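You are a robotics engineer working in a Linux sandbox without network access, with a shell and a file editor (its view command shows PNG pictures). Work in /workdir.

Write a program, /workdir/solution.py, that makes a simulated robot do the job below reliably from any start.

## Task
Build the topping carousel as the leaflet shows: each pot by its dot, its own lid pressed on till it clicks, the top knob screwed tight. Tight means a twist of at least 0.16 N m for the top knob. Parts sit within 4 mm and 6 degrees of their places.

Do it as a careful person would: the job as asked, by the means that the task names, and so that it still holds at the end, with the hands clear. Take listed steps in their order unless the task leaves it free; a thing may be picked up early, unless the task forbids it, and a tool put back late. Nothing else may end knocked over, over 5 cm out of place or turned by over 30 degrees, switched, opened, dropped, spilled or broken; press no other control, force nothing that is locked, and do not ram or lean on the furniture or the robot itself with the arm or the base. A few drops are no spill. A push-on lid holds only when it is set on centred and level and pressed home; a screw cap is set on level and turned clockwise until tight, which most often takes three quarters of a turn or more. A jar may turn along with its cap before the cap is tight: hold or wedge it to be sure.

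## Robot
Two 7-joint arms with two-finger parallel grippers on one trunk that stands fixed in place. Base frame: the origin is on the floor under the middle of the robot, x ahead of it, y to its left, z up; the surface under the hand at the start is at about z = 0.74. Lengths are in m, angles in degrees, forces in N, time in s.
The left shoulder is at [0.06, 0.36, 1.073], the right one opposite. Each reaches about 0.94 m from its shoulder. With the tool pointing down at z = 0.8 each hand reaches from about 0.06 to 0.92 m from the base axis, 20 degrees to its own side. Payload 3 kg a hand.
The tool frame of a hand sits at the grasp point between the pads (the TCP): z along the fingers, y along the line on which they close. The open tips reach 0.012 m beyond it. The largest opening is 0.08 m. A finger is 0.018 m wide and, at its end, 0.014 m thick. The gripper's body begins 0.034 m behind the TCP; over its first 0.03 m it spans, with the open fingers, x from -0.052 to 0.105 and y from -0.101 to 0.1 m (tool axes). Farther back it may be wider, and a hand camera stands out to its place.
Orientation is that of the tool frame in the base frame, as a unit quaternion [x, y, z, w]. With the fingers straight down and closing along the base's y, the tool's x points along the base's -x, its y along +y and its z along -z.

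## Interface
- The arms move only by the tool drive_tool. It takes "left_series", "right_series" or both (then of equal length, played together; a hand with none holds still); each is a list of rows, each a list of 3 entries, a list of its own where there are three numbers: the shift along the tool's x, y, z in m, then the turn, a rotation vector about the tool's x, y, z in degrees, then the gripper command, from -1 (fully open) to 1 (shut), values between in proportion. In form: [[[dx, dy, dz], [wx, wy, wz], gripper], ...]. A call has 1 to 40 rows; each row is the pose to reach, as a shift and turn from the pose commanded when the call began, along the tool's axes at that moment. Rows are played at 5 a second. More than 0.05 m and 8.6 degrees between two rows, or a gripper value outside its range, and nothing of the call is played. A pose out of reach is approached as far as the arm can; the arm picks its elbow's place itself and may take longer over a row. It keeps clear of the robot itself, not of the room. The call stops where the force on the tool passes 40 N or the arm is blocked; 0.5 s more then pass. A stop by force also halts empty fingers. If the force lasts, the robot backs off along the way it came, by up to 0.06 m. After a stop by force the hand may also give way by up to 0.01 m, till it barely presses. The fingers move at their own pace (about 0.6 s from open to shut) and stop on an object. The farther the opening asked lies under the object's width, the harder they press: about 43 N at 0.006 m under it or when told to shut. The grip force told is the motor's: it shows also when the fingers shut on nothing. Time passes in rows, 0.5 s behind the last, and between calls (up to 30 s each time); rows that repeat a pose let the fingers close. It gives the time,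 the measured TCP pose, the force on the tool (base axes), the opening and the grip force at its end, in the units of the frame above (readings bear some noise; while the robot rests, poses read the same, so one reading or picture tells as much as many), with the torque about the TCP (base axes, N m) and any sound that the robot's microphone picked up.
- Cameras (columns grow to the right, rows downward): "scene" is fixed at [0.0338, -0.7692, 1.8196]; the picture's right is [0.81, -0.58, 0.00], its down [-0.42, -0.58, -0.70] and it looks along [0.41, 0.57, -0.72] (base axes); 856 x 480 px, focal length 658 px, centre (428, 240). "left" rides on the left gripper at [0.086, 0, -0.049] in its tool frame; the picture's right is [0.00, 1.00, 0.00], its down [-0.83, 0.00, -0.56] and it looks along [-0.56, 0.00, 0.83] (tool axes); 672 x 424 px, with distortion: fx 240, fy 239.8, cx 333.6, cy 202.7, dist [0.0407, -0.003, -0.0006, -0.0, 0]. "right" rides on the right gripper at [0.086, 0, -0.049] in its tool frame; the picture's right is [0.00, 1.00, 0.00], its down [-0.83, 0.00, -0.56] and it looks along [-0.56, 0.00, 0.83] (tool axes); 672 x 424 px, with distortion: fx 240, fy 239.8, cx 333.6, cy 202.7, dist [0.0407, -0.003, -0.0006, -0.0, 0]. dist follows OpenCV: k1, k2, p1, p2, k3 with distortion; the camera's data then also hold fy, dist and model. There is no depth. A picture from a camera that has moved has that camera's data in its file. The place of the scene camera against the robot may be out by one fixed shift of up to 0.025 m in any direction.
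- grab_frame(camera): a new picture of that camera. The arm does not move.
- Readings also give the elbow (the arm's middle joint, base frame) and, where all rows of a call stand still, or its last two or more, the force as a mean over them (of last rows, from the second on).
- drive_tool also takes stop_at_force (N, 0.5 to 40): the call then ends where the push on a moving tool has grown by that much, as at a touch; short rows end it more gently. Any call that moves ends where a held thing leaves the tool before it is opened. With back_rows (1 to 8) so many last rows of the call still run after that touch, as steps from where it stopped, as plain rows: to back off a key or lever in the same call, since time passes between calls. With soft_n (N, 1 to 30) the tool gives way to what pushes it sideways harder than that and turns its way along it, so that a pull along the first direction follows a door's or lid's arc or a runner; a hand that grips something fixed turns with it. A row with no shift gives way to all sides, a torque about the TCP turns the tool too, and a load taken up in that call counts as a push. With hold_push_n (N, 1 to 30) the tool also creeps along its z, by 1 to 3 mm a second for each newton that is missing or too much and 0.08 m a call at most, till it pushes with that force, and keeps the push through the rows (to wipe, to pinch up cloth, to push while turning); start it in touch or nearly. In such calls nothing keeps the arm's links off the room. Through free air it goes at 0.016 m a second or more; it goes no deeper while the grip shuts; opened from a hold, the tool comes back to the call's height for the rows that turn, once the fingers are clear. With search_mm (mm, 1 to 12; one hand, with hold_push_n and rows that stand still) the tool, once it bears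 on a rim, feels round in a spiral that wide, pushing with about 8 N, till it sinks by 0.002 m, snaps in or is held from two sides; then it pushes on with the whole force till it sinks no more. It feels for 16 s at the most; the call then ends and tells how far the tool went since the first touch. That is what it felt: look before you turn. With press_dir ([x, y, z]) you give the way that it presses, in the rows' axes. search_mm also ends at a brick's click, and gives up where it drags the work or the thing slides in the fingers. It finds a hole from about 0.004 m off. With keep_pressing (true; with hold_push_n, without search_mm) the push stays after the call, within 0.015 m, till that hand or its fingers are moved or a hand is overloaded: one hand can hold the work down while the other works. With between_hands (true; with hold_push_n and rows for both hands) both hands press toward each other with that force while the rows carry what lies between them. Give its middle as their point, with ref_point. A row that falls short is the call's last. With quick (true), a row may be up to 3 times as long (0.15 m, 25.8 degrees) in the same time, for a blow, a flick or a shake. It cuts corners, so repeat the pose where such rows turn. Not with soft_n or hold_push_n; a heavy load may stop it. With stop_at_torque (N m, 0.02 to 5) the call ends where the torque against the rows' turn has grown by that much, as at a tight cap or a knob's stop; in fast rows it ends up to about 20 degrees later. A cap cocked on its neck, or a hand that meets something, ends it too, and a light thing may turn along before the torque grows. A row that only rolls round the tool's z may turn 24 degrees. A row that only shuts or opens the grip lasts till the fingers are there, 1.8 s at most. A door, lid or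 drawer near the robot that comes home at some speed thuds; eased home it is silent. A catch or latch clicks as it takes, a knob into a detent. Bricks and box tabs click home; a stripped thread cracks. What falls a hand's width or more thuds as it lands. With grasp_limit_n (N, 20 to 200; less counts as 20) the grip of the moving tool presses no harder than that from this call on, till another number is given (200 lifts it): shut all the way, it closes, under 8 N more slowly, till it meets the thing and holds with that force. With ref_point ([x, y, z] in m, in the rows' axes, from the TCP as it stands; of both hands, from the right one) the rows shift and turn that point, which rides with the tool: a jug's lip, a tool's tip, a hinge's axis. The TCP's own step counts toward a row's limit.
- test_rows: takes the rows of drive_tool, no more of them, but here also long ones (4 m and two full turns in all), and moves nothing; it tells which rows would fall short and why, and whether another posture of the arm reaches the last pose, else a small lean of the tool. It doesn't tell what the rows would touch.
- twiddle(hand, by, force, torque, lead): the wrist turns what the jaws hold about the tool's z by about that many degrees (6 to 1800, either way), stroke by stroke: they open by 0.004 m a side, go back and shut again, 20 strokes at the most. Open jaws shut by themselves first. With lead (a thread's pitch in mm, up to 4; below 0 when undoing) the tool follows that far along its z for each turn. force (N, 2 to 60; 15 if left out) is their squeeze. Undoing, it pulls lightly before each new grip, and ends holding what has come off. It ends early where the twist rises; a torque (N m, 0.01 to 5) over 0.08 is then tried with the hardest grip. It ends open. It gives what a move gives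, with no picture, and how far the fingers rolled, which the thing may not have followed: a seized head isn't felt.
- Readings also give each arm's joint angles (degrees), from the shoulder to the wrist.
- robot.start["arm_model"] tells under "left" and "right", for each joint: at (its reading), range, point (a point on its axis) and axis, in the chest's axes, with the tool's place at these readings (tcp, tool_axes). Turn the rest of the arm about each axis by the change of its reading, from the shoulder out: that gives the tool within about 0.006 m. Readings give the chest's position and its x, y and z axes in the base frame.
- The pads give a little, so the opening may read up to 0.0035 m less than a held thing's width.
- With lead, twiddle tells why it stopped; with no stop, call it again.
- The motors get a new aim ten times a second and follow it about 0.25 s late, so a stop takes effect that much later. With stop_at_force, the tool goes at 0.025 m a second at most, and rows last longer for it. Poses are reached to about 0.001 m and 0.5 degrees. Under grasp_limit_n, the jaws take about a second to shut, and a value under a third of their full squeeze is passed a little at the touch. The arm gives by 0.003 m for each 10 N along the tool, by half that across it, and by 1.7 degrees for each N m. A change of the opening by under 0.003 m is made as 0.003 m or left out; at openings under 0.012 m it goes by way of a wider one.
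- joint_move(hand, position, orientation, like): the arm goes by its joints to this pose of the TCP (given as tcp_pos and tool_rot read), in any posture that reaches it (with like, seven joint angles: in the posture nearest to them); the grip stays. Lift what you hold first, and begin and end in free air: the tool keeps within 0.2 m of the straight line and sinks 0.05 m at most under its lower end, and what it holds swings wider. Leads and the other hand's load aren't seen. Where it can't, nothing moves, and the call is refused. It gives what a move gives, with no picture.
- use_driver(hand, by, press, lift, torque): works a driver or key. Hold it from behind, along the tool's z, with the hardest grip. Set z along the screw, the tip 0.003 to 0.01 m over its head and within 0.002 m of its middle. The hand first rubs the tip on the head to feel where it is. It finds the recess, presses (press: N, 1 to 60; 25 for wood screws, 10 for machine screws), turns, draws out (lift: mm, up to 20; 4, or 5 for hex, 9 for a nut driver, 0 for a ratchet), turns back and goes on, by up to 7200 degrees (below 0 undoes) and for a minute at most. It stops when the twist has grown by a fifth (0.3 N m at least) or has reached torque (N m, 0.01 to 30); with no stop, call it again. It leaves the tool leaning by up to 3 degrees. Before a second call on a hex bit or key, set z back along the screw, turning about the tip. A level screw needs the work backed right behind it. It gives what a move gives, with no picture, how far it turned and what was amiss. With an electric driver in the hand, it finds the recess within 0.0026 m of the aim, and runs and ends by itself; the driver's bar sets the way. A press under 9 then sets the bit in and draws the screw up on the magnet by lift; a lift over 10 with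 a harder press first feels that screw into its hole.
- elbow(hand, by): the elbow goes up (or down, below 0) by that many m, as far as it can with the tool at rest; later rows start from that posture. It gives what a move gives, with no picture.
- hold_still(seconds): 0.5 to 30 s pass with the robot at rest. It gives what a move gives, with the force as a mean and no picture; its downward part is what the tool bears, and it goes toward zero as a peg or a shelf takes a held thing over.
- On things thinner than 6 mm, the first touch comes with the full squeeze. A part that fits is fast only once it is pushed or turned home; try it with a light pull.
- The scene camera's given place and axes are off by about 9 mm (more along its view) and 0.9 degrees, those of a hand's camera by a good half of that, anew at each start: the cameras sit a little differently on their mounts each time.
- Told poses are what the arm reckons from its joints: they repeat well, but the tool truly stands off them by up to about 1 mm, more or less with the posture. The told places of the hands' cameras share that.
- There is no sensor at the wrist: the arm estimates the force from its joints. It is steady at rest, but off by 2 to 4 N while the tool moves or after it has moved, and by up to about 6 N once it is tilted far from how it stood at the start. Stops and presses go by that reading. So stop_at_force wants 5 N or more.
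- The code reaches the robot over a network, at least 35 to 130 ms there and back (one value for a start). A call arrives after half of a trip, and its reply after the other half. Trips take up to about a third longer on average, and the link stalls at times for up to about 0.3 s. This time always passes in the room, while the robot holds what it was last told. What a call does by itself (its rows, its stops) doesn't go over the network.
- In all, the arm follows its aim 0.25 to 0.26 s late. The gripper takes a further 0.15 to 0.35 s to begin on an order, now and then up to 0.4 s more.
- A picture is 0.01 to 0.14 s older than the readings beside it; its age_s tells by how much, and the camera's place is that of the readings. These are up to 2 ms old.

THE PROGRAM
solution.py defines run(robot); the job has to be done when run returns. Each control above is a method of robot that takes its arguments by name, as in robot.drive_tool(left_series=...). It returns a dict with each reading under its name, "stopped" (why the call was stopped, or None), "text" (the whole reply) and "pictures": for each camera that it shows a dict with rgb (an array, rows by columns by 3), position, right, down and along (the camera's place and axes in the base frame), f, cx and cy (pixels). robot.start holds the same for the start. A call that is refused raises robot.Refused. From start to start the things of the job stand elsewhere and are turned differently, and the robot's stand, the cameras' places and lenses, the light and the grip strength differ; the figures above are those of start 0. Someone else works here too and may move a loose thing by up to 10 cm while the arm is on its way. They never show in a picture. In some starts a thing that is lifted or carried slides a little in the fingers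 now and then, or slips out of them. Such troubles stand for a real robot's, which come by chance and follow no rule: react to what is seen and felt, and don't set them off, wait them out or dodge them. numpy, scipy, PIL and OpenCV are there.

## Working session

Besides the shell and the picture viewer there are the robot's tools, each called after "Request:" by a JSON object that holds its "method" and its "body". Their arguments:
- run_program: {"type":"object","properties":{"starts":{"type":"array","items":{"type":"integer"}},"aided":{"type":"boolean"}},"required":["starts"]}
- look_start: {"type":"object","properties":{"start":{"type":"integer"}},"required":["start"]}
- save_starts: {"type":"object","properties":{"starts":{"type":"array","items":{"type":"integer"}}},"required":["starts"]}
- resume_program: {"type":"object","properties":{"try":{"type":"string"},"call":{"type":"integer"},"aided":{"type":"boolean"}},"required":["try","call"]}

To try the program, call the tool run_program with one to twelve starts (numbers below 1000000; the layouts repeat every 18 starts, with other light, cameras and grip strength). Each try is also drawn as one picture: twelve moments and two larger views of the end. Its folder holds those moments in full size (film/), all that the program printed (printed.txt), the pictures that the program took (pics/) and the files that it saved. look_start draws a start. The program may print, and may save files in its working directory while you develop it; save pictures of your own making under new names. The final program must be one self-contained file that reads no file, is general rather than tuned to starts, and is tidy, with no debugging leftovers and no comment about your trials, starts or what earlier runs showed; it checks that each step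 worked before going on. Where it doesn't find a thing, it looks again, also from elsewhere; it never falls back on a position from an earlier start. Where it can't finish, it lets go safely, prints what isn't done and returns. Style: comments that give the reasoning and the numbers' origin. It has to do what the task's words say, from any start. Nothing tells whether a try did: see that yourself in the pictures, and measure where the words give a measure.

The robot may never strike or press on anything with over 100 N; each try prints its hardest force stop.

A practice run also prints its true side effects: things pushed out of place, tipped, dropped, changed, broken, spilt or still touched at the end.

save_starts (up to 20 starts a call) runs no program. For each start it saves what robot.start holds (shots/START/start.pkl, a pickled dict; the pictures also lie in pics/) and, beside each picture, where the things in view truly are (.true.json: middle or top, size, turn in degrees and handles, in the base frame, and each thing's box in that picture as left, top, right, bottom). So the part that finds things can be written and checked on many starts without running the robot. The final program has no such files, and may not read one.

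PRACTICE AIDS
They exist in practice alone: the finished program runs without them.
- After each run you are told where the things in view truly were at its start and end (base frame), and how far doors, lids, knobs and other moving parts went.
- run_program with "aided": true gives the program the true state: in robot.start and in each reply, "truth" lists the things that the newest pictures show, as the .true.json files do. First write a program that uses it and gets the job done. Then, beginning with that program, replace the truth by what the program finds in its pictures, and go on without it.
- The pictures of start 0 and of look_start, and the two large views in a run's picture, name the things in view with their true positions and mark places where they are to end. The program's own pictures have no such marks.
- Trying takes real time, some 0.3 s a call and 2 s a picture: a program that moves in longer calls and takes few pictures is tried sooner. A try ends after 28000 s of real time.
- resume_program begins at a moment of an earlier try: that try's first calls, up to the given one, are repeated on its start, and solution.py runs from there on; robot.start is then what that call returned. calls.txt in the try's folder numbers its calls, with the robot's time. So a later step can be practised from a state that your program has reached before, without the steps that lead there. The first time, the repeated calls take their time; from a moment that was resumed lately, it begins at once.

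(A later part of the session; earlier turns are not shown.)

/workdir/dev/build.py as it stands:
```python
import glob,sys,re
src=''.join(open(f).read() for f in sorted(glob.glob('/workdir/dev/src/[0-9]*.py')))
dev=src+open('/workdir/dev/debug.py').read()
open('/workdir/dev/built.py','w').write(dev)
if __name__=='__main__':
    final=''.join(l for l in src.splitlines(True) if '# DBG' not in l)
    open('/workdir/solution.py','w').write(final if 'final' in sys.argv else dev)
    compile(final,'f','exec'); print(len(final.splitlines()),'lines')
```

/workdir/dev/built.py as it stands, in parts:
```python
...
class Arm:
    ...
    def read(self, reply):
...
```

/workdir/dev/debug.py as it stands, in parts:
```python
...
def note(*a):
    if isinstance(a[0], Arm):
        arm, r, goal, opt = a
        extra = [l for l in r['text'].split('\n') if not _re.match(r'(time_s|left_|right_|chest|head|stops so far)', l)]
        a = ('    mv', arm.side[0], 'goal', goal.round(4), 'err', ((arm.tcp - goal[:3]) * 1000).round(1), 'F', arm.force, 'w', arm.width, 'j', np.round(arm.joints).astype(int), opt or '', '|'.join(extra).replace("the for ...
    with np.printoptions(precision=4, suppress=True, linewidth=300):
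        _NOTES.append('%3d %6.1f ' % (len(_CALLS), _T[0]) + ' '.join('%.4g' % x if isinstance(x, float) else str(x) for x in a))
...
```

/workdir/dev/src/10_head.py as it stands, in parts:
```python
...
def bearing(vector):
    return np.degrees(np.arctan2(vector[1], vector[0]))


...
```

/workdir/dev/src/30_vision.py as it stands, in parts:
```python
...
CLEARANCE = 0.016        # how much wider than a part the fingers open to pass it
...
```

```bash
                merit = gaps[reached].min(initial=0.05) - 0.03 * (~reached[1:-1]).any()
                if merit > best[0] + 0.002:
                    best = merit, way
                if merit > 0.02:
                    return way
        note("tight route", best[0])  # DBG
        return best[1]

    def travel(self, arm, place, yaw, pitch, opening=None):
        start, goal = np.array([*arm.aim, *arm.angles()]), np.array([*place, yaw, pitch])
        for corner in [*self.route(arm, start, goal), goal]:
            if np.linalg.norm((corner - [*arm.aim, *arm.angles()]) / [1, 1, 1, 500, 500]) > 0.003:
                arm.move(corner[:3], *corner[3:], opening, step=0.03 if arm.held else 0.045, rest=1)

    def view_from(self, arm, eye, yaw, pitch):
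        """Take a picture with the camera about there; a view cut short is still a view."""
        with contextlib.suppress(Trouble):
            self.travel(arm, eye - tool_rotation(yaw, pitch) @ arm.camera.eye_in_tool, yaw, pitch, OPEN)
        return arm.look()

    def view_of(self, arm, place, distance, yaw, pitch):
        """A picture with this place in its middle, from nearby if the arm can't get just there."""
        eye = place - distance * tool_rotation(yaw, pitch) @ arm.camera.axes_in_tool[:, 2]
        inward = -heading(bearing(eye - arm.chain.shoulder))
        eyes = eye + np.array([back * inward + rise * UP for rise in (0, 0.05, 0.1, 0.15)
                               for back in (0, 0.05, -0.05, 0.1, -0.1, 0.15, 0.2, 0.25, 0.3)])
        tcps = eyes - tool_rotation(yaw, pitch) @ arm.camera.eye_in_tool
        strain, gaps = self.table.judge(arm, np.c_[tcps, [[yaw, pitch]] * len(tcps)], OPEN)
        cost = np.linalg.norm(eyes - eye, axis=1) + 0.03 * strain + (gaps < 0.04)
        return self.view_from(arm, eyes[cost.argmin()], yaw, pitch) if cost.min() < 1 else arm.look()

    # ------------------------------------------------------------------------ finding things

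    def overview(self, arm):
        """Three pictures from high over the arm's half of the table. The fingers hide one
        side of each, so the camera faces three ways."""
        self.take_turn(arm)
        side = arm.chain.sense
        middle = 0.42 if side > 0 else -0.15
        return [self.view_from(arm, np.array([x, middle + side * y, z]), -side * yaw, pitch)
                for x, y, z, yaw, pitch in ((0.52, -0.02, 1.25, 0, -28), (0.62, 0.03, 1.22, 85, -25),
                                            (0.72, -0.1, 1.2, 160, -30))]

    def calibrate(self, arm, anchor):
        """Learn a camera's tint and seat from views of one large part, and return the views."""
        side, camera = arm.chain.sense, arm.camera
        for _ in range(3):
            camera.forget()
            views = self.overview(arm)
            camera.balance(views)
            self.table.search(views, [anchor])
            if anchor.pos is None:
                continue
            # Close views at other leans tell the camera's shift from its turn.
            sight = anchor.pos + [0, 0 if side > 0 else -0.12, 0.02]
            views += [self.view_of(arm, sight + offset * heading(90 - side * yaw), distance, -side * yaw, pitch)
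                      for offset, distance, yaw, pitch in ((0.04, 0.33, 130, -5), (-0.04, 0.3, 70, -38),
                                                           (0.05, 0.33, 30, 5), (-0.05, 0.3, -25, -20))]
            for reaches in ((12, 9, 6, 4), (3, 2, 1.5)):
                adjust(views, [anchor], (0.02, 0.02, 0, 0, 0, 5), (), reaches, camera)
            note("seat", arm.side, camera.shift * 1000, Rotation.from_matrix(camera.turn).as_rotvec(degrees=True), np.round([evidence([v], anchor)[0] for v in views], 2))  # DBG
            # If a view disagrees, the part was moved between the pictures.
            if all(evidence([view], anchor)[0] > 0.3 for view in views if anchor.in_plain_view(view, ())):
                camera.doubt = 0.003
                for view in views:
                    view.refresh()
                return views
        raise Trouble(f"the {anchor.name} is not to be made out")

    def survey(self):
        """Look over the table with each hand, calibrate both cameras and find every part."""
        table, (left, right) = self.table, self.arms
        for arm in self.arms:
            arm.move(at_height(arm.aim, max(arm.aim[2], LOOK_HEIGHT)))
        views = self.calibrate(right, table["foot"]) + self.calibrate(left, table["turntable"])
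        table.read_dots(views)
        table.read_room(views)
        table.search(views, [thing for thing in table.things if thing.pos is None])
        # With many flat parts on known levels in the fit, the cameras' seats come out better.
        for arm in self.arms:
            own = [view for view in views if view.camera is arm.camera]
            flat = [thing for thing in table.known() if thing.kind not in ("knob", "spacer", "bottle")
                    and min(apart(view.eye, thing.pos) for view in own) < 0.25]
            for thing in flat:
                thing.pos[2] = table.level(thing.pos)
            adjust(own, flat, (0.004, 0.004, 0, 0, 0, 5), table.known(), (2.5, 2, 1.5, 1.5), arm.camera)
            arm.camera.doubt = 0.0005
            note("seat", arm.side, arm.camera.shift * 1000, Rotation.from_matrix(arm.camera.turn).as_rotvec(degrees=True))  # DBG

    def look_at(self, place, count=2):
        """Pictures of a place from two sides, by the nearer hand."""
        arm = min(self.arms, key=lambda arm: apart(arm.chain.shoulder, place))
        self.take_turn(arm)
        facing, side = bearing(place - arm.chain.shoulder), arm.chain.sense
        return [self.view_of(arm, at_height(place, TABLE_Z + 0.02), 0.36, facing - side * yaw, -15)
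                for yaw in (0, 100)[:count]]

    def find(self, thing):
        """Look for a thing where it was last known, then over the whole table."""
        note("find", thing.name)  # DBG
        if thing.pos is not None:
            self.table.search(self.look_at(thing.pos), [thing])
        if thing.pos is None:
            self.table.search([view for arm in self.arms for view in self.overview(arm)], [thing])

    def refresh(self, wanted):
        """Before a step, find whatever has gone from its place."""
        for thing in self.table.things:
            if thing.doubted or thing is wanted and thing.pos is None:
                self.find(thing)
                thing.doubted = False
        if wanted.pos is None:
            raise Trouble("it is nowhere to be seen")

    # ------------------------------------------------------------------------ choosing a grip

    def costs(self, arm, tcp, yaws, pitch, width, skip, hover):
        """For each yaw, how awkward it is to come down to a pose (infinite: impossible)."""
        poses = np.c_[np.tile(tcp, (len(yaws), 1)), yaws, np.full(len(yaws), pitch)]
        cost = np.zeros(len(yaws))
        for rise in (0, hover / 2, hover):
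            open_ = np.isfinite(cost)
            if open_.any():
                strain, gaps = self.table.judge(arm, poses[open_] + [0, 0, rise, 0, 0], width, skip)
                cost[open_] += strain / 2 + np.where(gaps > 0.002, 4 * ramp(gaps, 0.014, 0) ** 2, np.inf)
        return cost

    def grips(self, thing, start, goal, pitches, turn=(0, YAW_STEP), hover=HOVER, skip=()):
        """Ways to take a thing at start and set it down at goal with one hand, best first."""
        yaws = np.arange(-230.0, 231, YAW_STEP)
        end_yaws = yaws + wrap(turn[0], YAW_STEP)
        turns = end_yaws - yaws[:, None]
        turning = np.where(abs(wrap(turns - turn[0], turn[1])) < 1, abs(turns) / 400, np.inf)
        width, found = thing.shape.width + CLEARANCE, []
        for arm, (rank, pitch) in itertools.product(self.arms, enumerate(pitches)):
            lift = thing.shape.grip_at(pitch) * UP
            taking = self.costs(arm, start + lift, yaws, pitch, width, [thing], HOVER)
            if np.isinf(taking).all():
                continue
            setting = self.costs(arm, goal + lift, end_yaws, pitch, width, [thing, *skip], hover)
            for grip in self.failed:
                if (grip.arm, grip.pitch) == (arm, pitch):
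                    taking += ramp(abs(yaws - grip.yaw), 50, 0)
                    setting += ramp(abs(end_yaws - grip.end_yaw), 20, 0) / 2
            total = taking[:, None] + setting + turning + 0.7 * rank + 0.3 * arm.parked
            for i in np.argsort(total.min(1))[:12:3]:
                if np.isfinite(total[i].min()):
                    found.append((total[i].min(), Grip(arm, pitch, yaws[i], end_yaws[total[i].argmin()])))
        found.sort(key=lambda entry: entry[0])
        note("grips", thing.name, [(round(c, 2), g.arm.side, *np.round(g[1:]).tolist()) for c, g in found[:3]])  # DBG
        return [grip for cost, grip in found if cost < 8]

    def release_height(self, thing):
        """The lowest that a part's underside gets while it is held."""
        seat = self.table.seat(thing)[1]
        if thing.kind in ("ring", "turntable"):
            return max(seat[2], SPINDLE_TIP - SPINDLE_ROOM - thing.shape.grip_at(-40))
        return seat[2]

    def hover_height(self, thing):
        _, seat, mouth = self.table.seat(thing)
        return mouth + 0.025 if thing.kind in STACK else seat[2] + HOVER

    def grips_to_seat(self, thing, start):
        goal = at_height(self.table.seat(thing)[1], self.release_height(thing))
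        return self.grips(thing, start, goal, PITCHES[thing.kind], self.table.turn_due(thing),
                          self.hover_height(thing) - goal[2],
                          [self.table["foot"]] if thing.kind in STACK else [])

    def move_aside(self, thing, onward):
        """Set a thing on a bare spot; with onward, one from which it can go to its seat."""
        middle = (thing.pos[1] + self.table["foot"].pos[1]) / 2 if onward else thing.pos[1]
        for spot in self.table.free_spots(thing, (0.42, middle)):
            grips = self.grips(thing, thing.pos, spot, TABLE_PITCHES)
            if grips and (not onward or self.grips_to_seat(thing, spot)):
                self.pick(thing, grips[0])
                self.set_down(grips[0].arm, spot, grips[0].end_yaw)
                return True
        return False

    def choose_grip(self, thing):
        """If no hand can do the whole way, hand the thing on over the table; if it is
        hemmed in, move a tall neighbour first."""
        grips = self.grips_to_seat(thing, thing.pos)
        if not grips and self.move_aside(thing, onward=True):
            grips = self.grips_to_seat(thing, thing.pos)
        if not grips:
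            spots = thing.pos, self.table.seat(thing)[1]
            near = [(min(apart(other.pos, spot) for spot in spots) - other.shape.height, other)
                    for other in self.table.known() if not other.done and other is not thing]
            for gap, other in sorted(near, key=lambda entry: entry[0]):
                if gap < 0.08 and self.move_aside(other, onward=False):
                    break
            raise Trouble("no hand could get at it")
        return grips[0]

    # ------------------------------------------------------------------------ handling

    def pick(self, thing, grip):
        arm, table = grip.arm, self.table
        self.failed.append(grip)
        self.take_turn(arm)
        lift = thing.shape.grip_at(grip.pitch) * UP
        self.travel(arm, thing.pos + lift + HOVER * UP, grip.yaw, grip.pitch, thing.shape.width + CLEARANCE)
        # A second look follows with the fingertips just over the thing, as it may be moved meanwhile.
        close = thing.shape.height + 0.022
        for span, height in ((0.012, close), (0.004, lift[2])):
            view = arm.look()
            table.watch(view, [thing])
            if not table.confirm([view], thing, span):
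                thing.doubted = True
            if any(other.doubted and apart(other.pos, thing.pos) < 0.25 for other in table.known()):
                raise Trouble("something has been moved")
            if arm.move(thing.pos + height * UP, step=0.005, rest=1, stop_at_force=7):
                thing.doubted = True
                raise Trouble("the hand met something on the way down")
        arm.move(opening=0, rest=3)
        if abs(arm.width - thing.shape.width) > 0.003:
            thing.doubted = True
            raise Trouble("the fingers did not close on it")
        # The jaws centre it along their line.
        thing.pos = thing.pos + arm.tool[:, 1] * ((arm.tcp - thing.pos) @ arm.tool[:, 1])
        arm.take(thing)
        self.gripped = arm.hold, self.seen_in_hand(arm, arm.look())
        arm.rise(0.03)

    def seen_in_hand(self, arm, view):
        """The held thing's place and axes in the tool frame as a picture has them, if it does.

        Between the pads it can only slide in their plane and turn about the closing line.
        """
        thing, (yaw, _) = arm.held, arm.angles()
        before = thing.pos, thing.rot
        align([view], thing, 0.006, lifts=np.arange(-0.009, 0.004, 0.0015), step=0.0015)
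        thing.pos = thing.pos + arm.tool[:, 1] * ((arm.tcp - thing.pos) @ arm.tool[:, 1])
        adjust([view], [thing], (0.004, 0, 0.004, 0, 5, 0), yaw=yaw)
        edges = evidence([view], thing)[0]
        seen = (thing.pos - arm.tcp) @ arm.tool, arm.tool.T @ thing.rot
        note("in hand", thing.name, ((thing.pos - before[0]) @ about_z(yaw) * 1000).round(1), "lean %.1f e %.2f" % (np.degrees(np.arcsin(thing.rot[:, 2] @ heading(yaw))), edges))  # DBG
        thing.pos, thing.rot = before
        return seen if edges > 0.22 else None

    def remeasure(self, arm, view):
        """Take up any slide in the fingers, and return the pitch that sets the thing upright.

        The comparison is with the picture from the moment of gripping, so that errors of the
        camera and of the model drop out. Changes within the fit's scatter are ignored.
        """
        (place, axes), then = self.gripped
        now, thing = self.seen_in_hand(arm, view), arm.held
        if now is None:
            raise Trouble("it does not lie in the fingers as it should")
        then = then or (place, axes)
        slide, turn = now[0] - then[0], now[1] @ then[1].T
        if np.linalg.norm(slide) > 0.0012 or Rotation.from_matrix(turn).magnitude() > np.radians(2):
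            note("slid", thing.name, slide * 1000, Rotation.from_matrix(turn).as_rotvec(degrees=True))  # DBG
            thing.pos, thing.rot = arm.tcp + arm.tool @ (place + slide), arm.tool @ turn @ axes
            arm.take(thing)
        yaw, pitch = arm.angles()
        lean = np.degrees(np.arcsin(thing.rot[:, 2] @ heading(yaw)))
        if abs(lean) > 12:
            raise Trouble("it hangs askew in the fingers")
        return pitch + lean

    def set_down(self, arm, spot, yaw):
        thing, pitch = arm.held, arm.angles()[1]
        self.travel(arm, arm.tcp_for(spot + HOVER * UP, tool_rotation(yaw, pitch)), yaw, pitch)
        self.table.watch(arm.look(), [thing])
        if not arm.lower(spot[2] + 0.012, step=0.005, force=7):
            arm.lower(spot[2] - 0.004)
        arm.let_go()
        thing.pos, thing.rot = at_height(thing.pos, spot[2]), about_z(thing.yaw)
        arm.rise(HOVER)
        thing.doubted = not self.table.confirm([arm.look()], thing, 0.012)

    def place(self, thing, grip):
        """Carry the held thing over its seat, measure both there, and put it in."""
        arm, table = grip.arm, self.table
        yaw, pitch = grip.end_yaw, grip.pitch
        for _ in range(3):
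            guide, seat, _ = table.seat(thing)
            over = at_height(seat, self.hover_height(thing))
            self.travel(arm, arm.tcp_for(over, tool_rotation(yaw, pitch)), yaw, pitch)
            view = arm.look()
            pitch = self.remeasure(arm, view)
            if thing.kind == "turntable":      # it hides the foot, last seen just before
                break
            if not table.confirm_base([view]):
                raise Trouble("the carousel is not where it was")
            if guide is not table.base() and not table.confirm([view], guide, 0.005):
                guide.done, guide.doubted = False, True
                raise Trouble(f"the {guide.name} is not in its place")
            if apart(table.seat(thing)[1], seat) < 0.012:
                break
        _, seat, mouth = table.seat(thing)
        if thing.kind == "tier":
            yaw += wrap(*table.turn_due(thing))
        if arm.move(arm.tcp_for(at_height(seat, mouth + 0.008), tool_rotation(yaw, pitch)), yaw, pitch,
                    step=0.005, rest=1, stop_at_force=7):
            raise Trouble("something is in the way")
        if thing.kind == "knob":
            self.screw_on(arm)
        else:
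            if thing.kind in STACK:
                self.thread(arm, self.release_height(thing))
            else:
                self.sink(arm, seat, mouth)
            if thing.kind == "lid":
                self.press(arm, seat)
            arm.let_go()
        thing.pos, thing.rot = seat, about_z(thing.yaw)

    def feel_for_bore(self, arm):
        arm.move(rest=1, hold_push_n=10, search_mm=4, press_dir=(-UP @ arm.aim_tool).tolist())

    def thread(self, arm, depth):
        """Slide the held part down the spindle. It may stand on the tip, and it may catch where
        the stud widens into the shaft, 0.013 m lower."""
        thing, past = arm.held, SPINDLE_TIP - 0.02
        for _ in range(3):
            if thing.pos[2] < past + 0.002 or not arm.lower(past):
                break
            self.feel_for_bore(arm)
        if thing.pos[2] > past + 0.002:
            raise Trouble("it did not go onto the spindle")
        for _ in range(3):
            if thing.pos[2] > depth + 0.008:
                arm.lower(depth + 0.005, step=0.004, force=8)
        if thing.pos[2] > depth + 0.001:
            arm.lower(depth - 0.002 * (thing.kind in ("spacer", "tier")))
        if thing.pos[2] > depth + 0.004:
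            raise Trouble("it sticks on the spindle")

    def sink(self, arm, seat, mouth):
        """Lower the held thing into its seat. If it lands on the rim, lift it and try a little
        to the side: rubbing round would only spin the turntable."""
        thing = arm.held
        offsets = [np.zeros(3)] + [radius * heading(start + arm.angles()[0] + 90 * i)
                                   for radius, start in ((0.0018, 0), (0.003, 45)) for i in (0, 2, 1, 3)]
        for offset in offsets:
            if offset.any():
                arm.move(arm.tcp_for(at_height(seat + offset, mouth + 0.004)), step=0.003, rest=1)
            arm.lower(seat[2] - 0.004)
            if thing.pos[2] < (seat[2] + mouth) / 2:
                return
            arm.rise(0.005)
        raise Trouble("it did not go into its seat")

    def press(self, arm, seat):
        """Lids snap home between 14 and 20 N; a call is cut off at 40 N."""
        for force in (22, 12):
            if "snap" not in arm.heard:
                arm.lower(seat[2] - 0.016, step=0.001, force=force)
        if "snap" not in arm.heard:
            raise Trouble("it did not click")

    def screw_on(self, arm):
        """Set the knob on the stud and turn it till the twist is well over the 0.16 N m asked."""
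        arm.lower(SPINDLE_TIP - 0.008, step=0.001, force=5)
        if arm.held.pos[2] > SPINDLE_TIP - 0.002:
            self.feel_for_bore(arm)
        arm.held = None
        for _ in range(6):                     # the thread takes about seven turns
            reply = self.robot.twiddle(hand=arm.side, by=720, force=20, torque=0.25, lead=1.25)
            arm.read(reply)
            arm.aim, arm.aim_tool, arm.opening = arm.tcp, arm.tool, arm.width
            note("twiddle", arm.tcp, reply.get("fingers rolled"), reply["stopped"], reply.get("heard"))  # DBG
            if "torque" in str(reply["stopped"]):
                return
        raise Trouble("it did not come tight")

    def inspect(self, thing, arm):
        """Draw the hand up and see whether the thing sits where it belongs."""
        table = self.table
        arm.rise(max(HOVER, SPINDLE_TIP + 0.03 - arm.aim[2] if thing.kind in STACK else 0))
        view = arm.look()
        thing.done = True
        table.confirm_base([view])
        table.watch(view)
        seat = table.seat(thing)[1]
        found = table.confirm([view], thing, 0.006, (0.004, 0.004, 0.004, 4, 4, table.slack(thing)[5]),
                              lifts=np.arange(0, 0.012, 0.002))
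        turn = wrap(*table.turn_due(thing)) if thing.kind == "tier" else 0
        note("INSPECT", thing.name, found, ((thing.pos - seat) * 1000).round(1), "tilt %.1f turn %.1f" % (thing.tilt, turn))  # DBG
        if not found or np.linalg.norm(thing.pos - seat) > 0.004 or max(thing.tilt, abs(turn)) > 5:
            thing.done, thing.doubted = False, not found
            raise Trouble("it does not sit in its place")
        thing.pos, thing.rot = at_height(thing.pos, seat[2]), about_z(thing.yaw)

    def recover(self):
        """Leave both hands empty and raised, with whatever they held standing on the table."""
        for arm in self.arms:
            with contextlib.suppress(Trouble):
                if arm.held:
                    thing, (yaw, pitch) = arm.held, arm.angles()
                    arm.rise(max(0.02, self.hover_height(thing) - thing.pos[2]))
                    for spot in self.table.free_spots(thing, (0.42, thing.pos[1])):
                        yaws = yaw + np.arange(-180, 181, YAW_STEP)
                        cost = self.costs(arm, arm.tcp_for(spot), yaws, pitch, OPEN, [thing], HOVER)
                        if np.isfinite(cost).any():
                            self.set_down(arm, spot, yaws[np.argmin(cost + abs(yaws - yaw) / 200)])
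                            break
            with contextlib.suppress(Trouble):
                if not arm.held and not arm.parked:
                    arm.move(opening=min(OPEN, arm.width + CLEARANCE), rest=2)
                    arm.rise(max(0, 0.96 - arm.aim[2]))

    def build(self):
        self.survey()
        for thing in self.table.things:
            if thing.pos is None:
                self.find(thing)
        for name in ORDER:
            thing, self.failed = self.table[name], []
            for _ in range(TRIES):
                try:
                    note("=====", name)  # DBG
                    self.refresh(thing)
                    grip = self.choose_grip(thing)
                    self.pick(thing, grip)
                    grip.arm.heard = ""
                    self.place(thing, grip)
                    self.inspect(thing, grip.arm)
                    break
                except Trouble as trouble:
                    print(f"{name}: {trouble}")
                    note("TROUBLE", name, trouble)  # DBG
                    self.recover()
            if not thing.done:
                return


def run(robot):
    job = Job(robot)
    try:
        job.build()
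    except Trouble as trouble:
        print(trouble)
    for arm in job.arms:
        with contextlib.suppress(Trouble):
            job.park(arm)
    missing = [name for name in ORDER if not job.table[name].done]
    print("Not done: " + ", ".join(missing) if missing else "The carousel is built.")
    return job  # DBG
E
python3 - <<'E'
p='/workdir/dev/src/10_head.py'; s=open(p).read()
s=s.replace("import itertools\n","import collections\nimport contextlib\nimport itertools\n")
open(p,'w').write(s)
p='/workdir/dev/src/30_vision.py'; s=open(p).read()
s=s.replace('''        self.shift, self.turn, self.gain = np.zeros(3), np.eye(3), np.ones(3)
        self.doubt = 0.01                      # how far the seat may still be off
''','''        self.forget()

    def forget(self):
        self.shift, self.turn, self.gain = np.zeros(3), np.eye(3), np.ones(3)
        self.doubt = 0.01                      # how far the seat may still be off

    def balance(self, views):
        """Set the white balance from the strip of table in front of the trays."""
        floor = Floor(views)
        strip = (floor.x > 0.3) & (floor.x < 0.48) & (abs(floor.y - 0.15) < 0.45)
        laid = [floor.seen(view, view.image, TABLE_Z) for view in views]
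        colour = np.median(np.vstack([image[strip & (weight > 0.5)] for image, weight in laid]), 0)
        self.gain = TABLE_TINT / (colour / colour[1])
        for view in views:
            view.refresh()
''')
open(p,'w').write(s)
p='/workdir/dev/src/50_table.py'; s=open(p).read()
a=s.index('    def free_spots(')
s=s[:a]+'''    def free_spots(self, thing, wish):
        """Bare places with room for the thing and the fingers, those near the wish first."""
        spots = np.c_[self.floor.x[::5, ::5].ravel(), self.floor.y[::5, ::5].ravel()]
        spots = spots[self.bare[::5, ::5].ravel()]
        others = np.vstack([other.cylinders() for other in self.known() if other is not thing])
        room = (np.linalg.norm(spots[:, None] - others[:, :2], axis=2) - others[:, 2]).min(1)
        room -= thing.shape.radius
        cost = np.linalg.norm(spots - wish, axis=1) - 2 * np.minimum(room, 0.1)
        cost[(room < 0.03) | (spots[:, 0] < 0.27 + thing.shape.radius)] = np.inf
        found = []
        while len(found) < 8 and np.isfinite(cost).any():
            found.append(at_height(spots[cost.argmin()], TABLE_Z))
            cost[np.linalg.norm(spots - found[-1][:2], axis=1) < 0.07] = np.inf
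        return found


'''
open(p,'w').write(s)
E
python3 build.py && python3 - <<'E'
import sys; sys.path.insert(0,'/workdir/dev')
from lib import *
for d in ('013_start4','013_start6','013_start7','013_start8'):
    R=Replay('/workdir/runs/'+d); built._NOTES.clear(); job=Job(R); job.survey()
    print([l for l in built._NOTES if 'seat' in l][:2])
    T=job.table
    for name in ORDER:
        t=T[name]; t0=time.time(); g=job.grips_to_seat(t,t.pos)
        if not g:
            for spot in T.free_spots(t,(0.42,(t.pos[1]+T['foot'].pos[1])/2)):
                g=job.grips(t,t.pos,spot,TABLE_PITCHES); l=built._NOTES[-1]
                if g and job.grips_to_seat(t,spot): print('   relay',spot,l[10:]); break
        print('%.1f'%(time.time()-t0),t.pos[:2].round(2),built._NOTES[-1][17:].replace('np.float64',''))
        t.pos=T.seat(t)[1]; t.done=True
        if name=='tier': t.rot=T['turntable'].rot
    break
E
```

```text
1498 lines
['  0    0.0 seat right [ 0.6395 -3.7011  3.9966] [ 0.5796  0.4727 -0.8029] [0.7  0.71 0.68 0.72 0.75 0.6  0.72]', '  0    0.0 seat left [ 0.5784 -1.0533  4.8742] [-0.7384  0.3022  0.5588] [0.82 0.81 0.79 0.79 0.79 0.82 0.85]']
0.1 [0.57 0.58] ring [((0.05), 'left', -40.0, -80.0, -90.0), ((0.13), 'left', -40.0, -100.0, -100.0), ((0.17), 'left', -40.0, -120.0, -120.0)]
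0.2 [0.59 0.29] turntable [((0.0), 'left', -40.0, 70.0, 70.0), ((0.0), 'left', -40.0, 40.0, 40.0), ((0.01), 'left', -40.0, 80.0, 80.0)]
0.6 [ 0.44 -0.19] yellow pot [((0.05), 'left', 0.0, -180.0, -180.0), ((0.05), 'left', 0.0, -190.0, -190.0), ((0.07), 'left', 0.0, -110.0, -110.0)]
0.8 [ 0.6  -0.16] purple pot [((0.37), 'left', 0.0, -120.0, -80.0), ((0.69), 'right', 0.0, 60.0, 100.0), ((1.4), 'left', -15.0, -130.0, -150.0)]
0.6 [ 0.69 -0.24] orange pot [((0.35), 'right', 0.0, 40.0, 40.0), ((0.55), 'right', 0.0, 60.0, 60.0), ((0.74), 'right', 0.0, 130.0, 60.0)]
0.9 [ 0.52 -0.16] green pot [((0.05), 'left', 0.0, -160.0, -160.0), ((0.15), 'left', 0.0, -60.0, -20.0), ((0.23), 'left', 0.0, 30.0, 0.0)]
0.8 [ 0.71 -0.17] white pot [((0.35), 'right', 0.0, 130.0, 130.0), ((0.35), 'right', 0.0, 100.0, 100.0), ((0.37), 'right', 0.0, 90.0, 100.0)]
0.9 [ 0.6  -0.24] red pot [((0.55), 'right', 0.0, 90.0, 90.0), ((0.6), 'right', 0.0, 70.0, 90.0), ((0.62), 'right', 0.0, 120.0, 90.0)]
0.4 [ 0.63 -0.41] yellow lid [((0.71), 'right', 0.0, 80.0, 80.0), ((0.76), 'right', 0.0, 100.0, 80.0), ((0.89), 'right', 0.0, -80.0, -20.0)]
0.5 [ 0.69 -0.33] purple lid [((0.69), 'right', 0.0, -20.0, -20.0), ((0.72), 'right', 0.0, -40.0, -30.0), ((0.75), 'right', 0.0, -50.0, -30.0)]
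0.5 [ 0.52 -0.33] orange lid [((1.96), 'right', -15.0, 20.0, 40.0), ((2.03), 'right', -15.0, -10.0, 40.0), ((2.13), 'left', -15.0, -210.0, 40.0)]
0.5 [ 0.66 -0.51] green lid [((0.74), 'right', 0.0, -40.0, -20.0), ((0.77), 'right', 0.0, 130.0, 160.0), ((0.79), 'right', 0.0, 120.0, 160.0)]
0.5 [ 0.6  -0.33] white lid [((0.9), 'right', 0.0, 100.0, 100.0), ((0.91), 'right', 0.0, 130.0, 130.0), ((0.93), 'right', 0.0, 110.0, 100.0)]
0.5 [ 0.54 -0.52] red lid [((1.37), 'right', 0.0, 90.0, 90.0), ((1.41), 'right', 0.0, 40.0, 40.0), ((1.43), 'right', 0.0, 30.0, 40.0)]
0.1 [0.71 0.6 ] spacer [((0.0), 'left', -40.0, -110.0, -110.0), ((0.0), 'left', -40.0, -90.0, -90.0), ((0.02), 'left', -40.0, -80.0, -90.0)]
0.3 [0.76 0.28] tier [((0.0), 'left', 0.0, 10.0, 10.0), ((0.0), 'left', 0.0, 20.0, 20.0), ((0.02), 'left', 0.0, -30.0, -30.0)]
0.1 [0.68 0.45] knob [((0.13), 'left', 0.0, -90.0, -90.0), ((0.57), 'left', 0.0, -100.0, -100.0), ((1.61), 'left', 0.0, -70.0, -70.0)]
0.1 [ 0.92 -0.14] green bottle [((2.04), 'right', 35.0, 10.0, 10.0), ((2.49), 'right', 35.0, -10.0, 0.0), ((2.7), 'right', 50.0, 10.0, 50.0)]
0.1 [ 0.93 -0.22] red bottle [((1.84), 'right', 35.0, 10.0, 10.0), ((2.06), 'right', 35.0, -10.0, 10.0), ((2.74), 'right', 50.0, 30.0, 60.0)]
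```

```bash
cd /workdir/dev && python3 - <<'E'
p='src/60_job.py'; s=open(p).read()
s=s.replace("(0.02, 0.02, 0, 0, 0, 5)","(0.02, 0.02, 0.002, 0, 0, 5)")
s=s.replace('''        width, found = thing.shape.width + CLEARANCE, []
''','''        # Round the spindle, the camera should face the middle: it then sees the whole turntable.
        inward = self.table["foot"].pos - goal
        if 0.03 < np.hypot(*inward[:2]) < 0.1:
            turning += 0.7 * (1 - np.cos(np.radians(end_yaws - bearing(inward))))
        width, found = thing.shape.width + CLEARANCE, []
''')
s=s.replace('''[(round(c, 2), g.arm.side, *np.round(g[1:]).tolist()) for c, g in found[:3]]''','''[(round(float(c), 2), g.arm.side, *np.round(g[1:]).tolist()) for c, g in found[:2]]''')
open(p,'w').write(s)
p='debug.py'; s=open(p).read()
s=s.replace("r'(time_s|left_|right_|chest|head|stops so far)'","r'(time_s|left_|right_|chest|head|stops so far|\\w+ joints allow)'")
s=s.replace("'goal', goal.round(4),","'goal', goal[:3].round(4), '%.0f/%.0f' % tuple(goal[3:]),").replace("opt or '',","' '.join(f'{k[:9]}={v}' for k, v in opt.items() if k != 'press_dir'),")
open(p,'w').write(s)
E
python3 build.py
```

```text
1502 lines
```

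Request:
{"method": "run_program", "body": {"starts": [0,4]}}

```text
start 0: the program ran to its end; ended at 310 s after 176 calls; force stops 0; side effects: none; picture: runs/014_start0/film.png
truly, at the start (base frame, m): marble foot middle [0.622, 0.129, 0.829], turned 70.0 degrees; bearing ring middle [0.766, 0.548, 0.75], turned -90.0 degrees; turntable middle [0.606, 0.408, 0.764], turned -90.0 degrees; salsa pot middle [0.603, -0.144, 0.765], turned -90.0 degrees; sour cream pot middle [0.747, -0.064, 0.765], turned 23.0 degrees; guacamole pot middle [0.521, -0.062, 0.765], turned -90.0 degrees; cheese dip pot middle [0.685, -0.144, 0.765], turned -90.0 degrees; pickled onion pot middle [0.602, -0.049, 0.765], turned 31.0 degrees; sweet corn pot middle [0.521, -0.144, 0.765], turned -90.0 degrees; spacer column middle [0.406, 0.632, 0.77], turned -39.0 degrees; bottle tier middle [0.773, 0.39, 0.759], turned -90.0 degrees; red sauce bottle middle [0.833, 0.039, 0.785], turned -138.0 degrees; green sauce bottle middle [0.934, -0.163, 0.785], turned -77.0 degrees; red lid middle [0.589, -0.446, 0.747], turned -128.0 degrees; white lid middle [0.603, -0.226, 0.751], turned -90.0 degrees; green lid middle [0.738, -0.401, 0.747], turned -67.0 degrees
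truly, at the end (base frame, m): marble foot middle [0.622, 0.129, 0.829], turned 70.0 degrees; bearing ring middle [0.622, 0.129, 0.77], turned -130.0 degrees; turntable middle [0.4, 0.351, 0.765], turned -85.0 degrees; salsa pot middle [0.603, -0.144, 0.765], turned -90.0 degrees; sour cream pot middle [0.747, -0.064, 0.765], turned 23.0 degrees; guacamole pot middle [0.521, -0.062, 0.765], turned -90.0 degrees; cheese dip pot middle [0.685, -0.144, 0.765], turned -90.0 degrees; pickled onion pot middle [0.602, -0.049, 0.765], turned 31.0 degrees; sweet corn pot middle [0.521, -0.144, 0.765], turned -90.0 degrees; spacer column middle [0.406, 0.632, 0.77], turned -39.0 degrees; bottle tier middle [0.773, 0.39, 0.759], turned -90.0 degrees; red sauce bottle middle [0.833, 0.039, 0.785], turned -138.0 degrees; green sauce bottle middle [0.934, -0.163, 0.785], turned -77.0 degrees; red lid middle [0.589, -0.446, 0.747], turned -128.0 degrees; white lid middle [0.603, -0.226, 0.751], turned -90.0 degrees; green lid middle [0.738, -0.401, 0.747], turned -67.0 degrees
turntable: it slipped out of the fingers
turntable: it sticks on the spindle
turntable: it sticks on the spindle
turntable: a pose was out of reach
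turntable: it sticks on the spindle
turntable: a pose was out of reach
Not done: turntable, yellow pot, purple pot, orange pot, green pot, white pot, red pot, yellow lid, purple lid, orange lid, green lid, white lid, red lid, spacer, tier, knob, green bottle, red bottle

start 4: the program ran to its end; ended at 1204 s after 579 calls; force stops 0; side effects: none; picture: runs/014_start4/film.png
truly, at the start (base frame, m): marble foot middle [0.632, -0.001, 0.829], turned -91.0 degrees; bearing ring middle [0.571, 0.583, 0.746], turned -179.0 degrees; turntable middle [0.594, 0.288, 0.764], turned -87.0 degrees; salsa pot middle [0.603, -0.244, 0.765], turned -90.0 degrees; sour cream pot middle [0.71, -0.168, 0.765], turned -86.0 degrees; guacamole pot middle [0.521, -0.162, 0.765], turned -90.0 degrees; cheese dip pot middle [0.685, -0.244, 0.765], turned -90.0 degrees; pickled onion pot middle [0.603, -0.162, 0.765], turned -90.0 degrees; sweet corn pot middle [0.438, -0.185, 0.761], turned -77.0 degrees; spacer column middle [0.707, 0.597, 0.77], turned -87.0 degrees; bottle tier middle [0.762, 0.279, 0.759], turned -87.0 degrees; red sauce bottle middle [0.926, -0.226, 0.785], turned 46.0 degrees; green sauce bottle middle [0.916, -0.147, 0.785], turned 89.0 degrees; red lid middle [0.539, -0.514, 0.747], turned -56.0 degrees; white lid middle [0.603, -0.326, 0.751], turned -90.0 degrees; green lid middle [0.658, -0.507, 0.747], turned 161.0 degrees
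truly, at the end (base frame, m): marble foot middle [0.632, -0.001, 0.829], turned -91.0 degrees; turntable middle [0.632, -0.001, 0.796], turned -173.0 degrees; salsa pot middle [0.546, -0.011, 0.802], turned -111.0 degrees; sour cream pot middle [0.597, -0.08, 0.802], turned -99.0 degrees; guacamole pot middle [0.683, -0.07, 0.802], turned -91.0 degrees; cheese dip pot middle [0.717, 0.009, 0.802], turned 38.0 degrees; spacer column middle [0.632, -0.001, 0.846], turned -87.0 degrees; bottle tier middle [0.632, -0.001, 0.89], turned -173.0 degrees; red sauce bottle middle [0.685, 0.006, 0.925], turned 166.0 degrees; green sauce bottle middle [0.578, -0.008, 0.925], turned 89.0 degrees; red lid middle [0.546, -0.011, 0.82], turned -55.0 degrees; white lid middle [0.597, -0.08, 0.82], turned -98.0 degrees; green lid middle [0.683, -0.07, 0.82], turned -169.0 degrees; orange lid middle [0.717, 0.009, 0.82], turned -128.0 degrees; purple lid middle [0.666, 0.078, 0.82], turned -68.0 degrees; yellow lid middle [0.581, 0.068, 0.82], turned 43.0 degrees
turntable: it sticks on the spindle
purple pot: something has been moved
purple lid: it did not go into its seat
green lid: it did not go into its seat
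red lid: it did not go into its seat
The carousel is built.
```

```bash
cd /workdir && awk '/=====/{c++} c>=1 && c<=4' runs/014_start0/notes.txt | grep -v trial | cut -c1-210 | sed 's/stop_at_f/f/' | head -90
```

```text
 46   76.4 ===== ring
 46   76.4 grips ring [(2.77, 'left', -40.0, 140.0, 100.0)]
 47   80.3     mv r goal [ 0.33 -0.55  1.15] -20/0 err [165.1 249.6 -16.8] F [ 1.5  0.9 -0.9] w 0.08 j [  0 -16  11 126  -9  79 -53]  
 48   83.7     mv r goal [ 0.33 -0.55  1.15] -20/0 err [-0.3 -0.2  0.4] F [ 1.5  1.7 -2. ] w 0.08 j [-28 -42  -5 145  -4  77 -11]  
 49   88.7     mv l goal [0.7639 0.5472 0.8363] 140/-40 err [-0.3 -0.5 -0.8] F [-3.7 -4.2  1.3] w 0.0679 j [-20  44   2  94  62  37  71]  
 50   88.7 confirm ring [0.7646 0.5474 0.743 ] [ 0.7  0.2 -0.5] yaw -0.0 tilt 0.0 e 0.35 c 0.88
 51   92.0     mv l goal [0.7646 0.5474 0.777 ] 140/-40 err [ 0.1 -0.8  0.1] F [-1.8 -5.1  1.5] w 0.0679 j [-21  51   4  90  65  34  66] f=7 
 52   92.0 confirm ring [0.7645 0.5476 0.7427] [-0.1  0.1 -0.4] yaw -0.0 tilt 0.0 e 0.41 c 0.88
 53   93.7     mv l goal [0.7645 0.5476 0.7605] 140/-40 err [-0.1  0.   0.5] F [-2.9 -4.3  0.5] w 0.0679 j [-22  54   4  88  65  34  65] f=7 
 54   95.5     mv l goal [0.7645 0.5476 0.7605] 140/-40 err [-0.1  0.   0.4] F [-3.  -4.4  0.6] w 0.052 j [-22  54   4  88  65  34  65]  
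 55   95.5 in hand ring [ 1.1  0.  -1.9] lean -2.0 e 0.33
 56   96.8     mv l goal [0.7645 0.5476 0.7906] 140/-40 err [ 0.  -0.4  0.2] F [-3.8 -4.7  0.9] w 0.052 j [-21  50   3  91  64  35  67]  
 57   98.5     mv l goal [0.7645 0.5475 0.8906] 140/-40 err [-0.6  0.5 -0. ] F [-2.9 -4.3  0.1] w 0.052 j [-20  38   0  96  59  40  75]  
 58  102.4     mv l goal [0.622  0.1271 0.9622] 100/-40 err [ 0.6 -0.3  1.1] F [-0.9 -2.3  1.4] w 0.052 j [  1  14  17 122  56  38  72]  
 59  102.4 in hand ring [ 0.7  0.  -0.8] lean -2.0 e 0.69
 59  102.4 confirm foot [0.6209 0.1291 0.74  ] [-1.2  2.2 -0. ] yaw 0.0 tilt 0.0 e 0.69 c 0.90
 60  104.1     mv l goal [0.6208 0.1292 0.9452] 100/-40 err [0.3 0.6 0.6] F [-1.9 -3.4  2.9] w 0.0519 j [  1  16  17 123  58  37  70] f=7 
 61  108.5     mv l goal [0.6209 0.1293 0.9172] 100/-40 err [ 0.3 -0.1  0.5] F [-2.8 -3.2  4.8] w 0.0519 j [  1  19  17 123  60  35  67] f=6 
 62  113.5     mv l goal [0.6209 0.1293 0.8294] 100/-40 err [0.8 0.4 1.1] F [-2.2 -4.7  3.4] w 0.0519 j [  0  31  19 119  66  29  56] f=8 
 63  114.9     mv l goal [0.621  0.1294 0.8244] 100/-40 err [0.4 0.  0.3] F [-2.1 -4.6  3.4] w 0.0519 j [  0  32  19 119  67  28  55] f=6 
 64  116.3     mv l goal [0.6211 0.1294 0.8245] 100/-40 err [0.4 0.1 0.2] F [-2.1 -4.8  3.9] w 0.0679 j [  0  32  19 119  67  28  55]  
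 65  118.0     mv l goal [0.6212 0.1294 0.949 ] 100/-40 err [-0.5  0.   0.8] F [-2.2 -3.8  2. ] w 0.0679 j [  1  16  16 123  58  37  70]  
 66  118.0 confirm foot [0.6215 0.1291 0.74  ] [ 0.6 -0.  -0. ] yaw 0.0 tilt 0.0 e 0.73 c 0.89
 66  118.0 confirm ring [0.6214 0.1295 0.7616] [-0.1  0.4 -2.4] yaw -39.9 tilt 0.4 e 0.64 c 0.80
 66  118.0 INSPECT ring True [-0.1  0.4 -2.4] tilt 0.4 turn 0.0
 66  118.0 ===== turntable
 66  118.0 grips turntable [(0.0, 'left', -40.0, 80.0, 80.0), (0.0, 'left', -40.0, 50.0, 50.0)]
 67  120.5     mv l goal [0.6047 0.4076 0.8515] 80/-40 err [-0.5 -0.1 -0.2] F [-3.6 -4.   1.6] w 0.0499 j [-18  29   3 114  39  63  39]  
 68  120.5 confirm turntable [0.6047 0.4076 0.7437] [-0.   0.  -0.3] yaw 90.0 tilt 0.0 e 0.87 c 0.95
 69  123.5     mv l goal [0.6047 0.4076 0.8057] 80/-40 err [-0.3 -0.1 -0.5] F [-3.9 -4.3  3.1] w 0.0499 j [-19  34   5 113  40  59  36] f=7 
 70  123.5 confirm turntable [0.6046 0.4079 0.7437] [-0.1  0.3 -0. ] yaw 90.0 tilt 0.0 e 0.85 c 0.95
 71  125.6     mv l goal [0.6046 0.4079 0.7762] 80/-40 err [ 0.2 -0.1  0. ] F [-2.  -3.2  3.5] w 0.0499 j [-19  38   5 111  40  57  35] f=7 
 72  127.4     mv l goal [0.6046 0.4079 0.7762] 80/-40 err [0.2 0.  0.1] F [-2.3 -3.   3.5] w 0.0333 j [-19  38   5 111  40  57  35]  
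 73  127.4 in hand turntable [0.1 0.  0.6] lean -0.2 e 0.77
 74  129.0     mv l goal [0.6046 0.4079 0.8062] 80/-40 err [-0.1 -0.2 -0.3] F [-3.  -3.   2.6] w 0 j [-19  34   5 113  40  59  36]  stopped in row 3 (left hand): the held thing left the tool; the commanded pose
 74  129.0 TROUBLE turntable it slipped out of the fingers
 75  130.2     mv l goal [0.6045 0.4077 0.8059] 80/-40 err [-0.1  0.   0. ] F [-3.2 -2.8  2.8] w 0.0161 j [-19  34   5 113  40  59  36]  
 76  132.3     mv l goal [0.6045 0.4077 0.96  ] 80/-40 err [ 0.   0.  -0.1] F [-1.4 -3.3  3.5] w 0.0161 j [-19  18   3 114  37  72  45]  
 76  132.3 ===== turntable
 76  132.3 find turntable
 77  135.5     mv l goal [0.5566 0.4045 1.0302] 5/-15 err [0.5 0.1 0.7] F [-0.1 -1.4 -0.5] w 0.08 j [-13   3   8 119   0  73   0]  
 79  139.6     mv l goal [0.61   0.4555 1.0302] -95/-15 err [0.1 0.2 0.2] F [-0.8 -0.9 -1.6] w 0.08 j [-14   3   8 122 -19  54 -90]  
 80  139.6 dots [ 0. 12.  0.  0.  0.  0.]
 80  139.6 found turntable [0.6052 0.4076 0.7438] 91.24 0.8316
 80  139.6 grips turntable [(0.0, 'left', -40.0, 0.0, 0.0), (0.0, 'left', -40.0, -30.0, -30.0)]
 81  144.0     mv l goal [0.6052 0.4076 0.8513] 0/-40 err [ 0.1  0.4 -0.4] F [-1.9 -1.5  2.2] w 0.0499 j [-8 41  4 90 -5 89 -1]  
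 82  144.0 confirm turntable [0.6061 0.4081 0.744 ] [0.9 0.5 0.1] yaw 91.2 tilt 0.0 e 0.86 c 0.95
 83  147.0     mv l goal [0.6061 0.4081 0.806 ] 0/-40 err [ 0.   0.4 -0.3] F [ 0.1 -0.7  3.2] w 0.0499 j [-7 46  4 90 -5 85 -1] f=7 
 84  147.0 confirm turntable [0.6058 0.408  0.7437] [-0.2 -0.1 -0.3] yaw 91.2 tilt 0.0 e 0.86 c 0.95
 85  149.1     mv l goal [0.6058 0.408  0.7762] 0/-40 err [ 0.4 -0.1 -0. ] F [-0.8 -1.1  2.6] w 0.0499 j [-7 49  4 88 -5 82 -1] f=7 
 86  150.9     mv l goal [0.6059 0.408  0.7762] 0/-40 err [ 0.2 -0.  -0. ] F [-0.8 -1.1  2.4] w 0.0338 j [-7 49  4 88 -5 82 -1]  
 87  150.9 in hand turntable [ 0.  -0.   0.3] lean -0.1 e 0.84
 88  152.2     mv l goal [0.6059 0.408  0.8062] 0/-40 err [-0.3 -0.6 -0.5] F [-0.7 -0.3 -3.7] w 0.0338 j [-7 46  4 90 -5 85 -1]  
 89  154.2     mv l goal [0.6059 0.4079 0.9811] 0/-40 err [0.4 0.7 0.3] F [-1.2 -1.2 -1.9] w 0.0338 j [ -7  31   4  86  -4 103  -2]  
 90  157.0     mv l goal [0.6218 0.1291 0.9811] 0/-40 err [-0.2  0.3  0.2] F [ 0.2 -0.1 -2.6] w 0.0338 j [ 10  43  12  68   6 107  22]  
 91  158.0     mv l goal [0.6218 0.1291 0.9765] 0/-40 err [-0.5  0.4  0.5] F [ 0.5 -0.8 -0.6] w 0.0338 j [ 10  43  12  69   6 106  22]  
 92  158.0 in hand turntable [ 0.4 -0.   0.3] lean -0.1 e 0.79
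 93  159.7     mv l goal [0.6217 0.1291 0.9595] 0/-40 err [-0.3  0.1 -0.5] F [-0.8  0.3 -1.3] w 0.0338 j [ 10  44  12  70   6 105  21] f=7 
 94  163.9     mv l goal [0.6217 0.1291 0.9315] -0/-40 err [-0.1  0.3  4.8] F [-0.3 -0.8 -2.8] w 0.0338 j [ 10  45  12  71   5 102  21] f=6 stopped in row 18 (left hand): touch
 95  176.5     mv l goal [0.6217 0.1291 0.9363] -0/-40 err [ -0.3   0.6 -79. ] F [2.3 1.8 0.7] w 0.0338 j [11 51 11 73  5 95 19] hold_push=10 search_mm=4 
 96  177.8     mv l goal [0.6214 0.1297 0.829 ] -0/-40 err [ 0.4 -0.5 23. ] F [ 0.8  0.5 -2.6] w 0.0338 j [11 52 11 73  5 94 19] f=8 stopped in row 4 (left hand): touch
 97  179.9     mv l goal [0.6214 0.1297 0.829 ] -0/-40 err [ 0.4 -0.6 -0.1] F [1.6 0.2 0. ] w 0.0338 j [11 54 10 72  4 93 19] f=8 stopped in row 6 (left hand): touch
 98  181.2     mv l goal [0.6214 0.1297 0.824 ] -0/-40 err [ 0.2 -0.4  4. ] F [ 1.7  0.9 -1.8] w 0.0338 j [11 54 10 72  4 92 19] f=6 stopped in row 3 (left hand): touch
 98  181.2 TROUBLE turntable it sticks on the spindle
 99  183.2     mv l goal [0.6214 0.1297 0.9765] -0/-40 err [-0.8 -0.7 -0.2] F [ 0.4 -0.9 -3.2] w 0.0338 j [ 10  43  12  69   6 106  21]  
100  186.3     mv l goal [0.4004 0.35   0.9725] -0/-40 err [-0.5  0.1 -1.2] F [-0.5 -2.  -2.5] w 0.0338 j [ -3  -2   4 136   1  86   0]  
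101  188.1     mv l goal [0.4004 0.35   0.8475] -0/-40 err [ 0.3 -0.6 -0.9] F [ 0.   0.8 -2.1] w 0.0338 j [ -3  13   4 139   0  68   1]  
103  191.3     mv l goal [0.4005 0.3499 0.7845] -0/-40 err [ 0.1 -0.4 -0.8] F [-0.3 -0.7 -2.1] w 0.0338 j [ -2  23   4 138   0  60   2] f=7 
104  193.3     mv l goal [0.4005 0.3498 0.7685] -0/-40 err [0.2 0.1 9.4] F [-1.5 -1.5 -1.6] w 0.0338 j [ -2  24   4 137  -1  59   2] f=6 stopped in row 7 (left hand): touch
105  194.7     mv l goal [0.4005 0.3498 0.7779] -0/-40 err [ 0.2  0.1 -0. ] F [-1.6 -1.1  1. ] w 0.0498 j [ -2  24   4 137  -1  59   2]  
106  196.1     mv l goal [0.4005 0.3499 0.8529] -0/-40 err [ 0.4 -0.2 -0.4] F [-0.1 -0.4  0.3] w 0.0498 j [ -3  12   4 139   0  69   1]  
107  196.1 confirm turntable [0.4011 0.3497 0.7409] [ 0.6 -0.1  0.9] yaw 91.5 tilt 0.0 e 0.63 c 0.96
108  197.8     mv l goal [0.4006 0.3498 0.8528] -0/-40 err [ 0.3 -0.1 -0.4] F [ 0.1 -0.4 -0.1] w 0.0658 j [ -3  12   4 139   0  69   1]  
109  199.6     mv l goal [0.4006 0.3498 0.96  ] -0/-40 err [ 0.3 -0.6  0.2] F [ 0.4 -1.7  0.6] w 0.0658 j [ -3  -1   4 136   1  84   1]  
109  199.6 ===== turntable
109  199.6 grips turntable [(0.3, 'right', -40.0, 200.0, 200.0), (0.32, 'right', -40.0, 210.0, 210.0)]
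110  201.9     mv l goal [0.33 0.47 1.15] 0/0 err [ 0.4 -0.2 -0.6] F [-0.7 -1.6 -0.9] w 0.0658 j [-11 -51  -8 150  -7  81 -15]  
111  205.9     mv r goal [0.4011 0.3497 0.8483] 200/-40 err [ -34.  -422.   141.2] F [ 0.5 -1.5 -0.6] w 0.0499 j [ 16  -9  33 138 -13  64 -42]  
112  209.9     mv r goal [0.4011 0.3497 0.8483] 200/-40 err [-1.5 -0.3 -1.4] F [ 1.7  0.4 -0.6] w 0.0499 j [ 45  56  31  80 -85  48 -80]  
113  209.9 confirm turntable [0.4025 0.3493 0.7439] [ 1.5 -0.5  3. ] yaw 91.7 tilt 0.0 e 0.67 c 0.93
114  212.6     mv r goal [0.4025 0.3493 0.8059] 200/-40 err [-0.8 -0.3 -0.7] F [0.1 0.9 1.9] w 0.0499 j [ 47  60  29  78 -87  46 -78] f=7 
115  212.6 confirm turntable [0.4033 0.3493 0.7458] [0.8 0.1 1.9] yaw 91.8 tilt 0.0 e 0.58 c 0.91
116  214.7     mv r goal [0.4033 0.3493 0.7782] 200/-40 err [-0.3 -0.3 -1.1] F [ 0.3  0.3 -0.2] w 0.0499 j [ 48  64  28  75 -88  44 -76] f=7 
117  216.3     mv r goal [0.4033 0.3493 0.7781] 200/-40 err [-0.5 -0.1 -0.9] F [ 1.5  0.5 -0.7] w 0.0331 j [ 48  64  28  75 -88  45 -77]  
118  216.3 in hand turntable [ 0.1 -0.   2.8] lean 0.7 e 0.54
119  217.7     mv r goal [0.4032 0.3493 0.8079] 200/-40 err [-0.7 -0.6 -0.2] F [ 1.6  0.7 -3.8] w 0.033 j [ 47  60  28  78 -86  45 -78]  
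120  219.7     mv r goal [0.4031 0.3492 0.9829] 200/-40 err [-0.3 -0.6  0.1] F [ 0.8  0.9 -5.6] w 0.033 j [ 41  44  37  83 -74  53 -90]  
121  222.8     mv r goal [0.6209 0.1289 0.9829] 200/-40 err [-0.  -0.9 -0.9] F [ 1.8  2.5 -3.6] w 0.033 j [  11   34   34  101  -74   27 -104]  
122  223.8     mv r goal [0.6209 0.1289 0.9754] 200/-40 err [ 0.1 -0.4 -1.1] F [ 1.4 -0.2 -3.7] w 0.033 j [  12   34   33  100  -76   27 -103]  
123  223.8 in hand turntable [0.1 0.  0.6] lean 1.1 e 0.58
```

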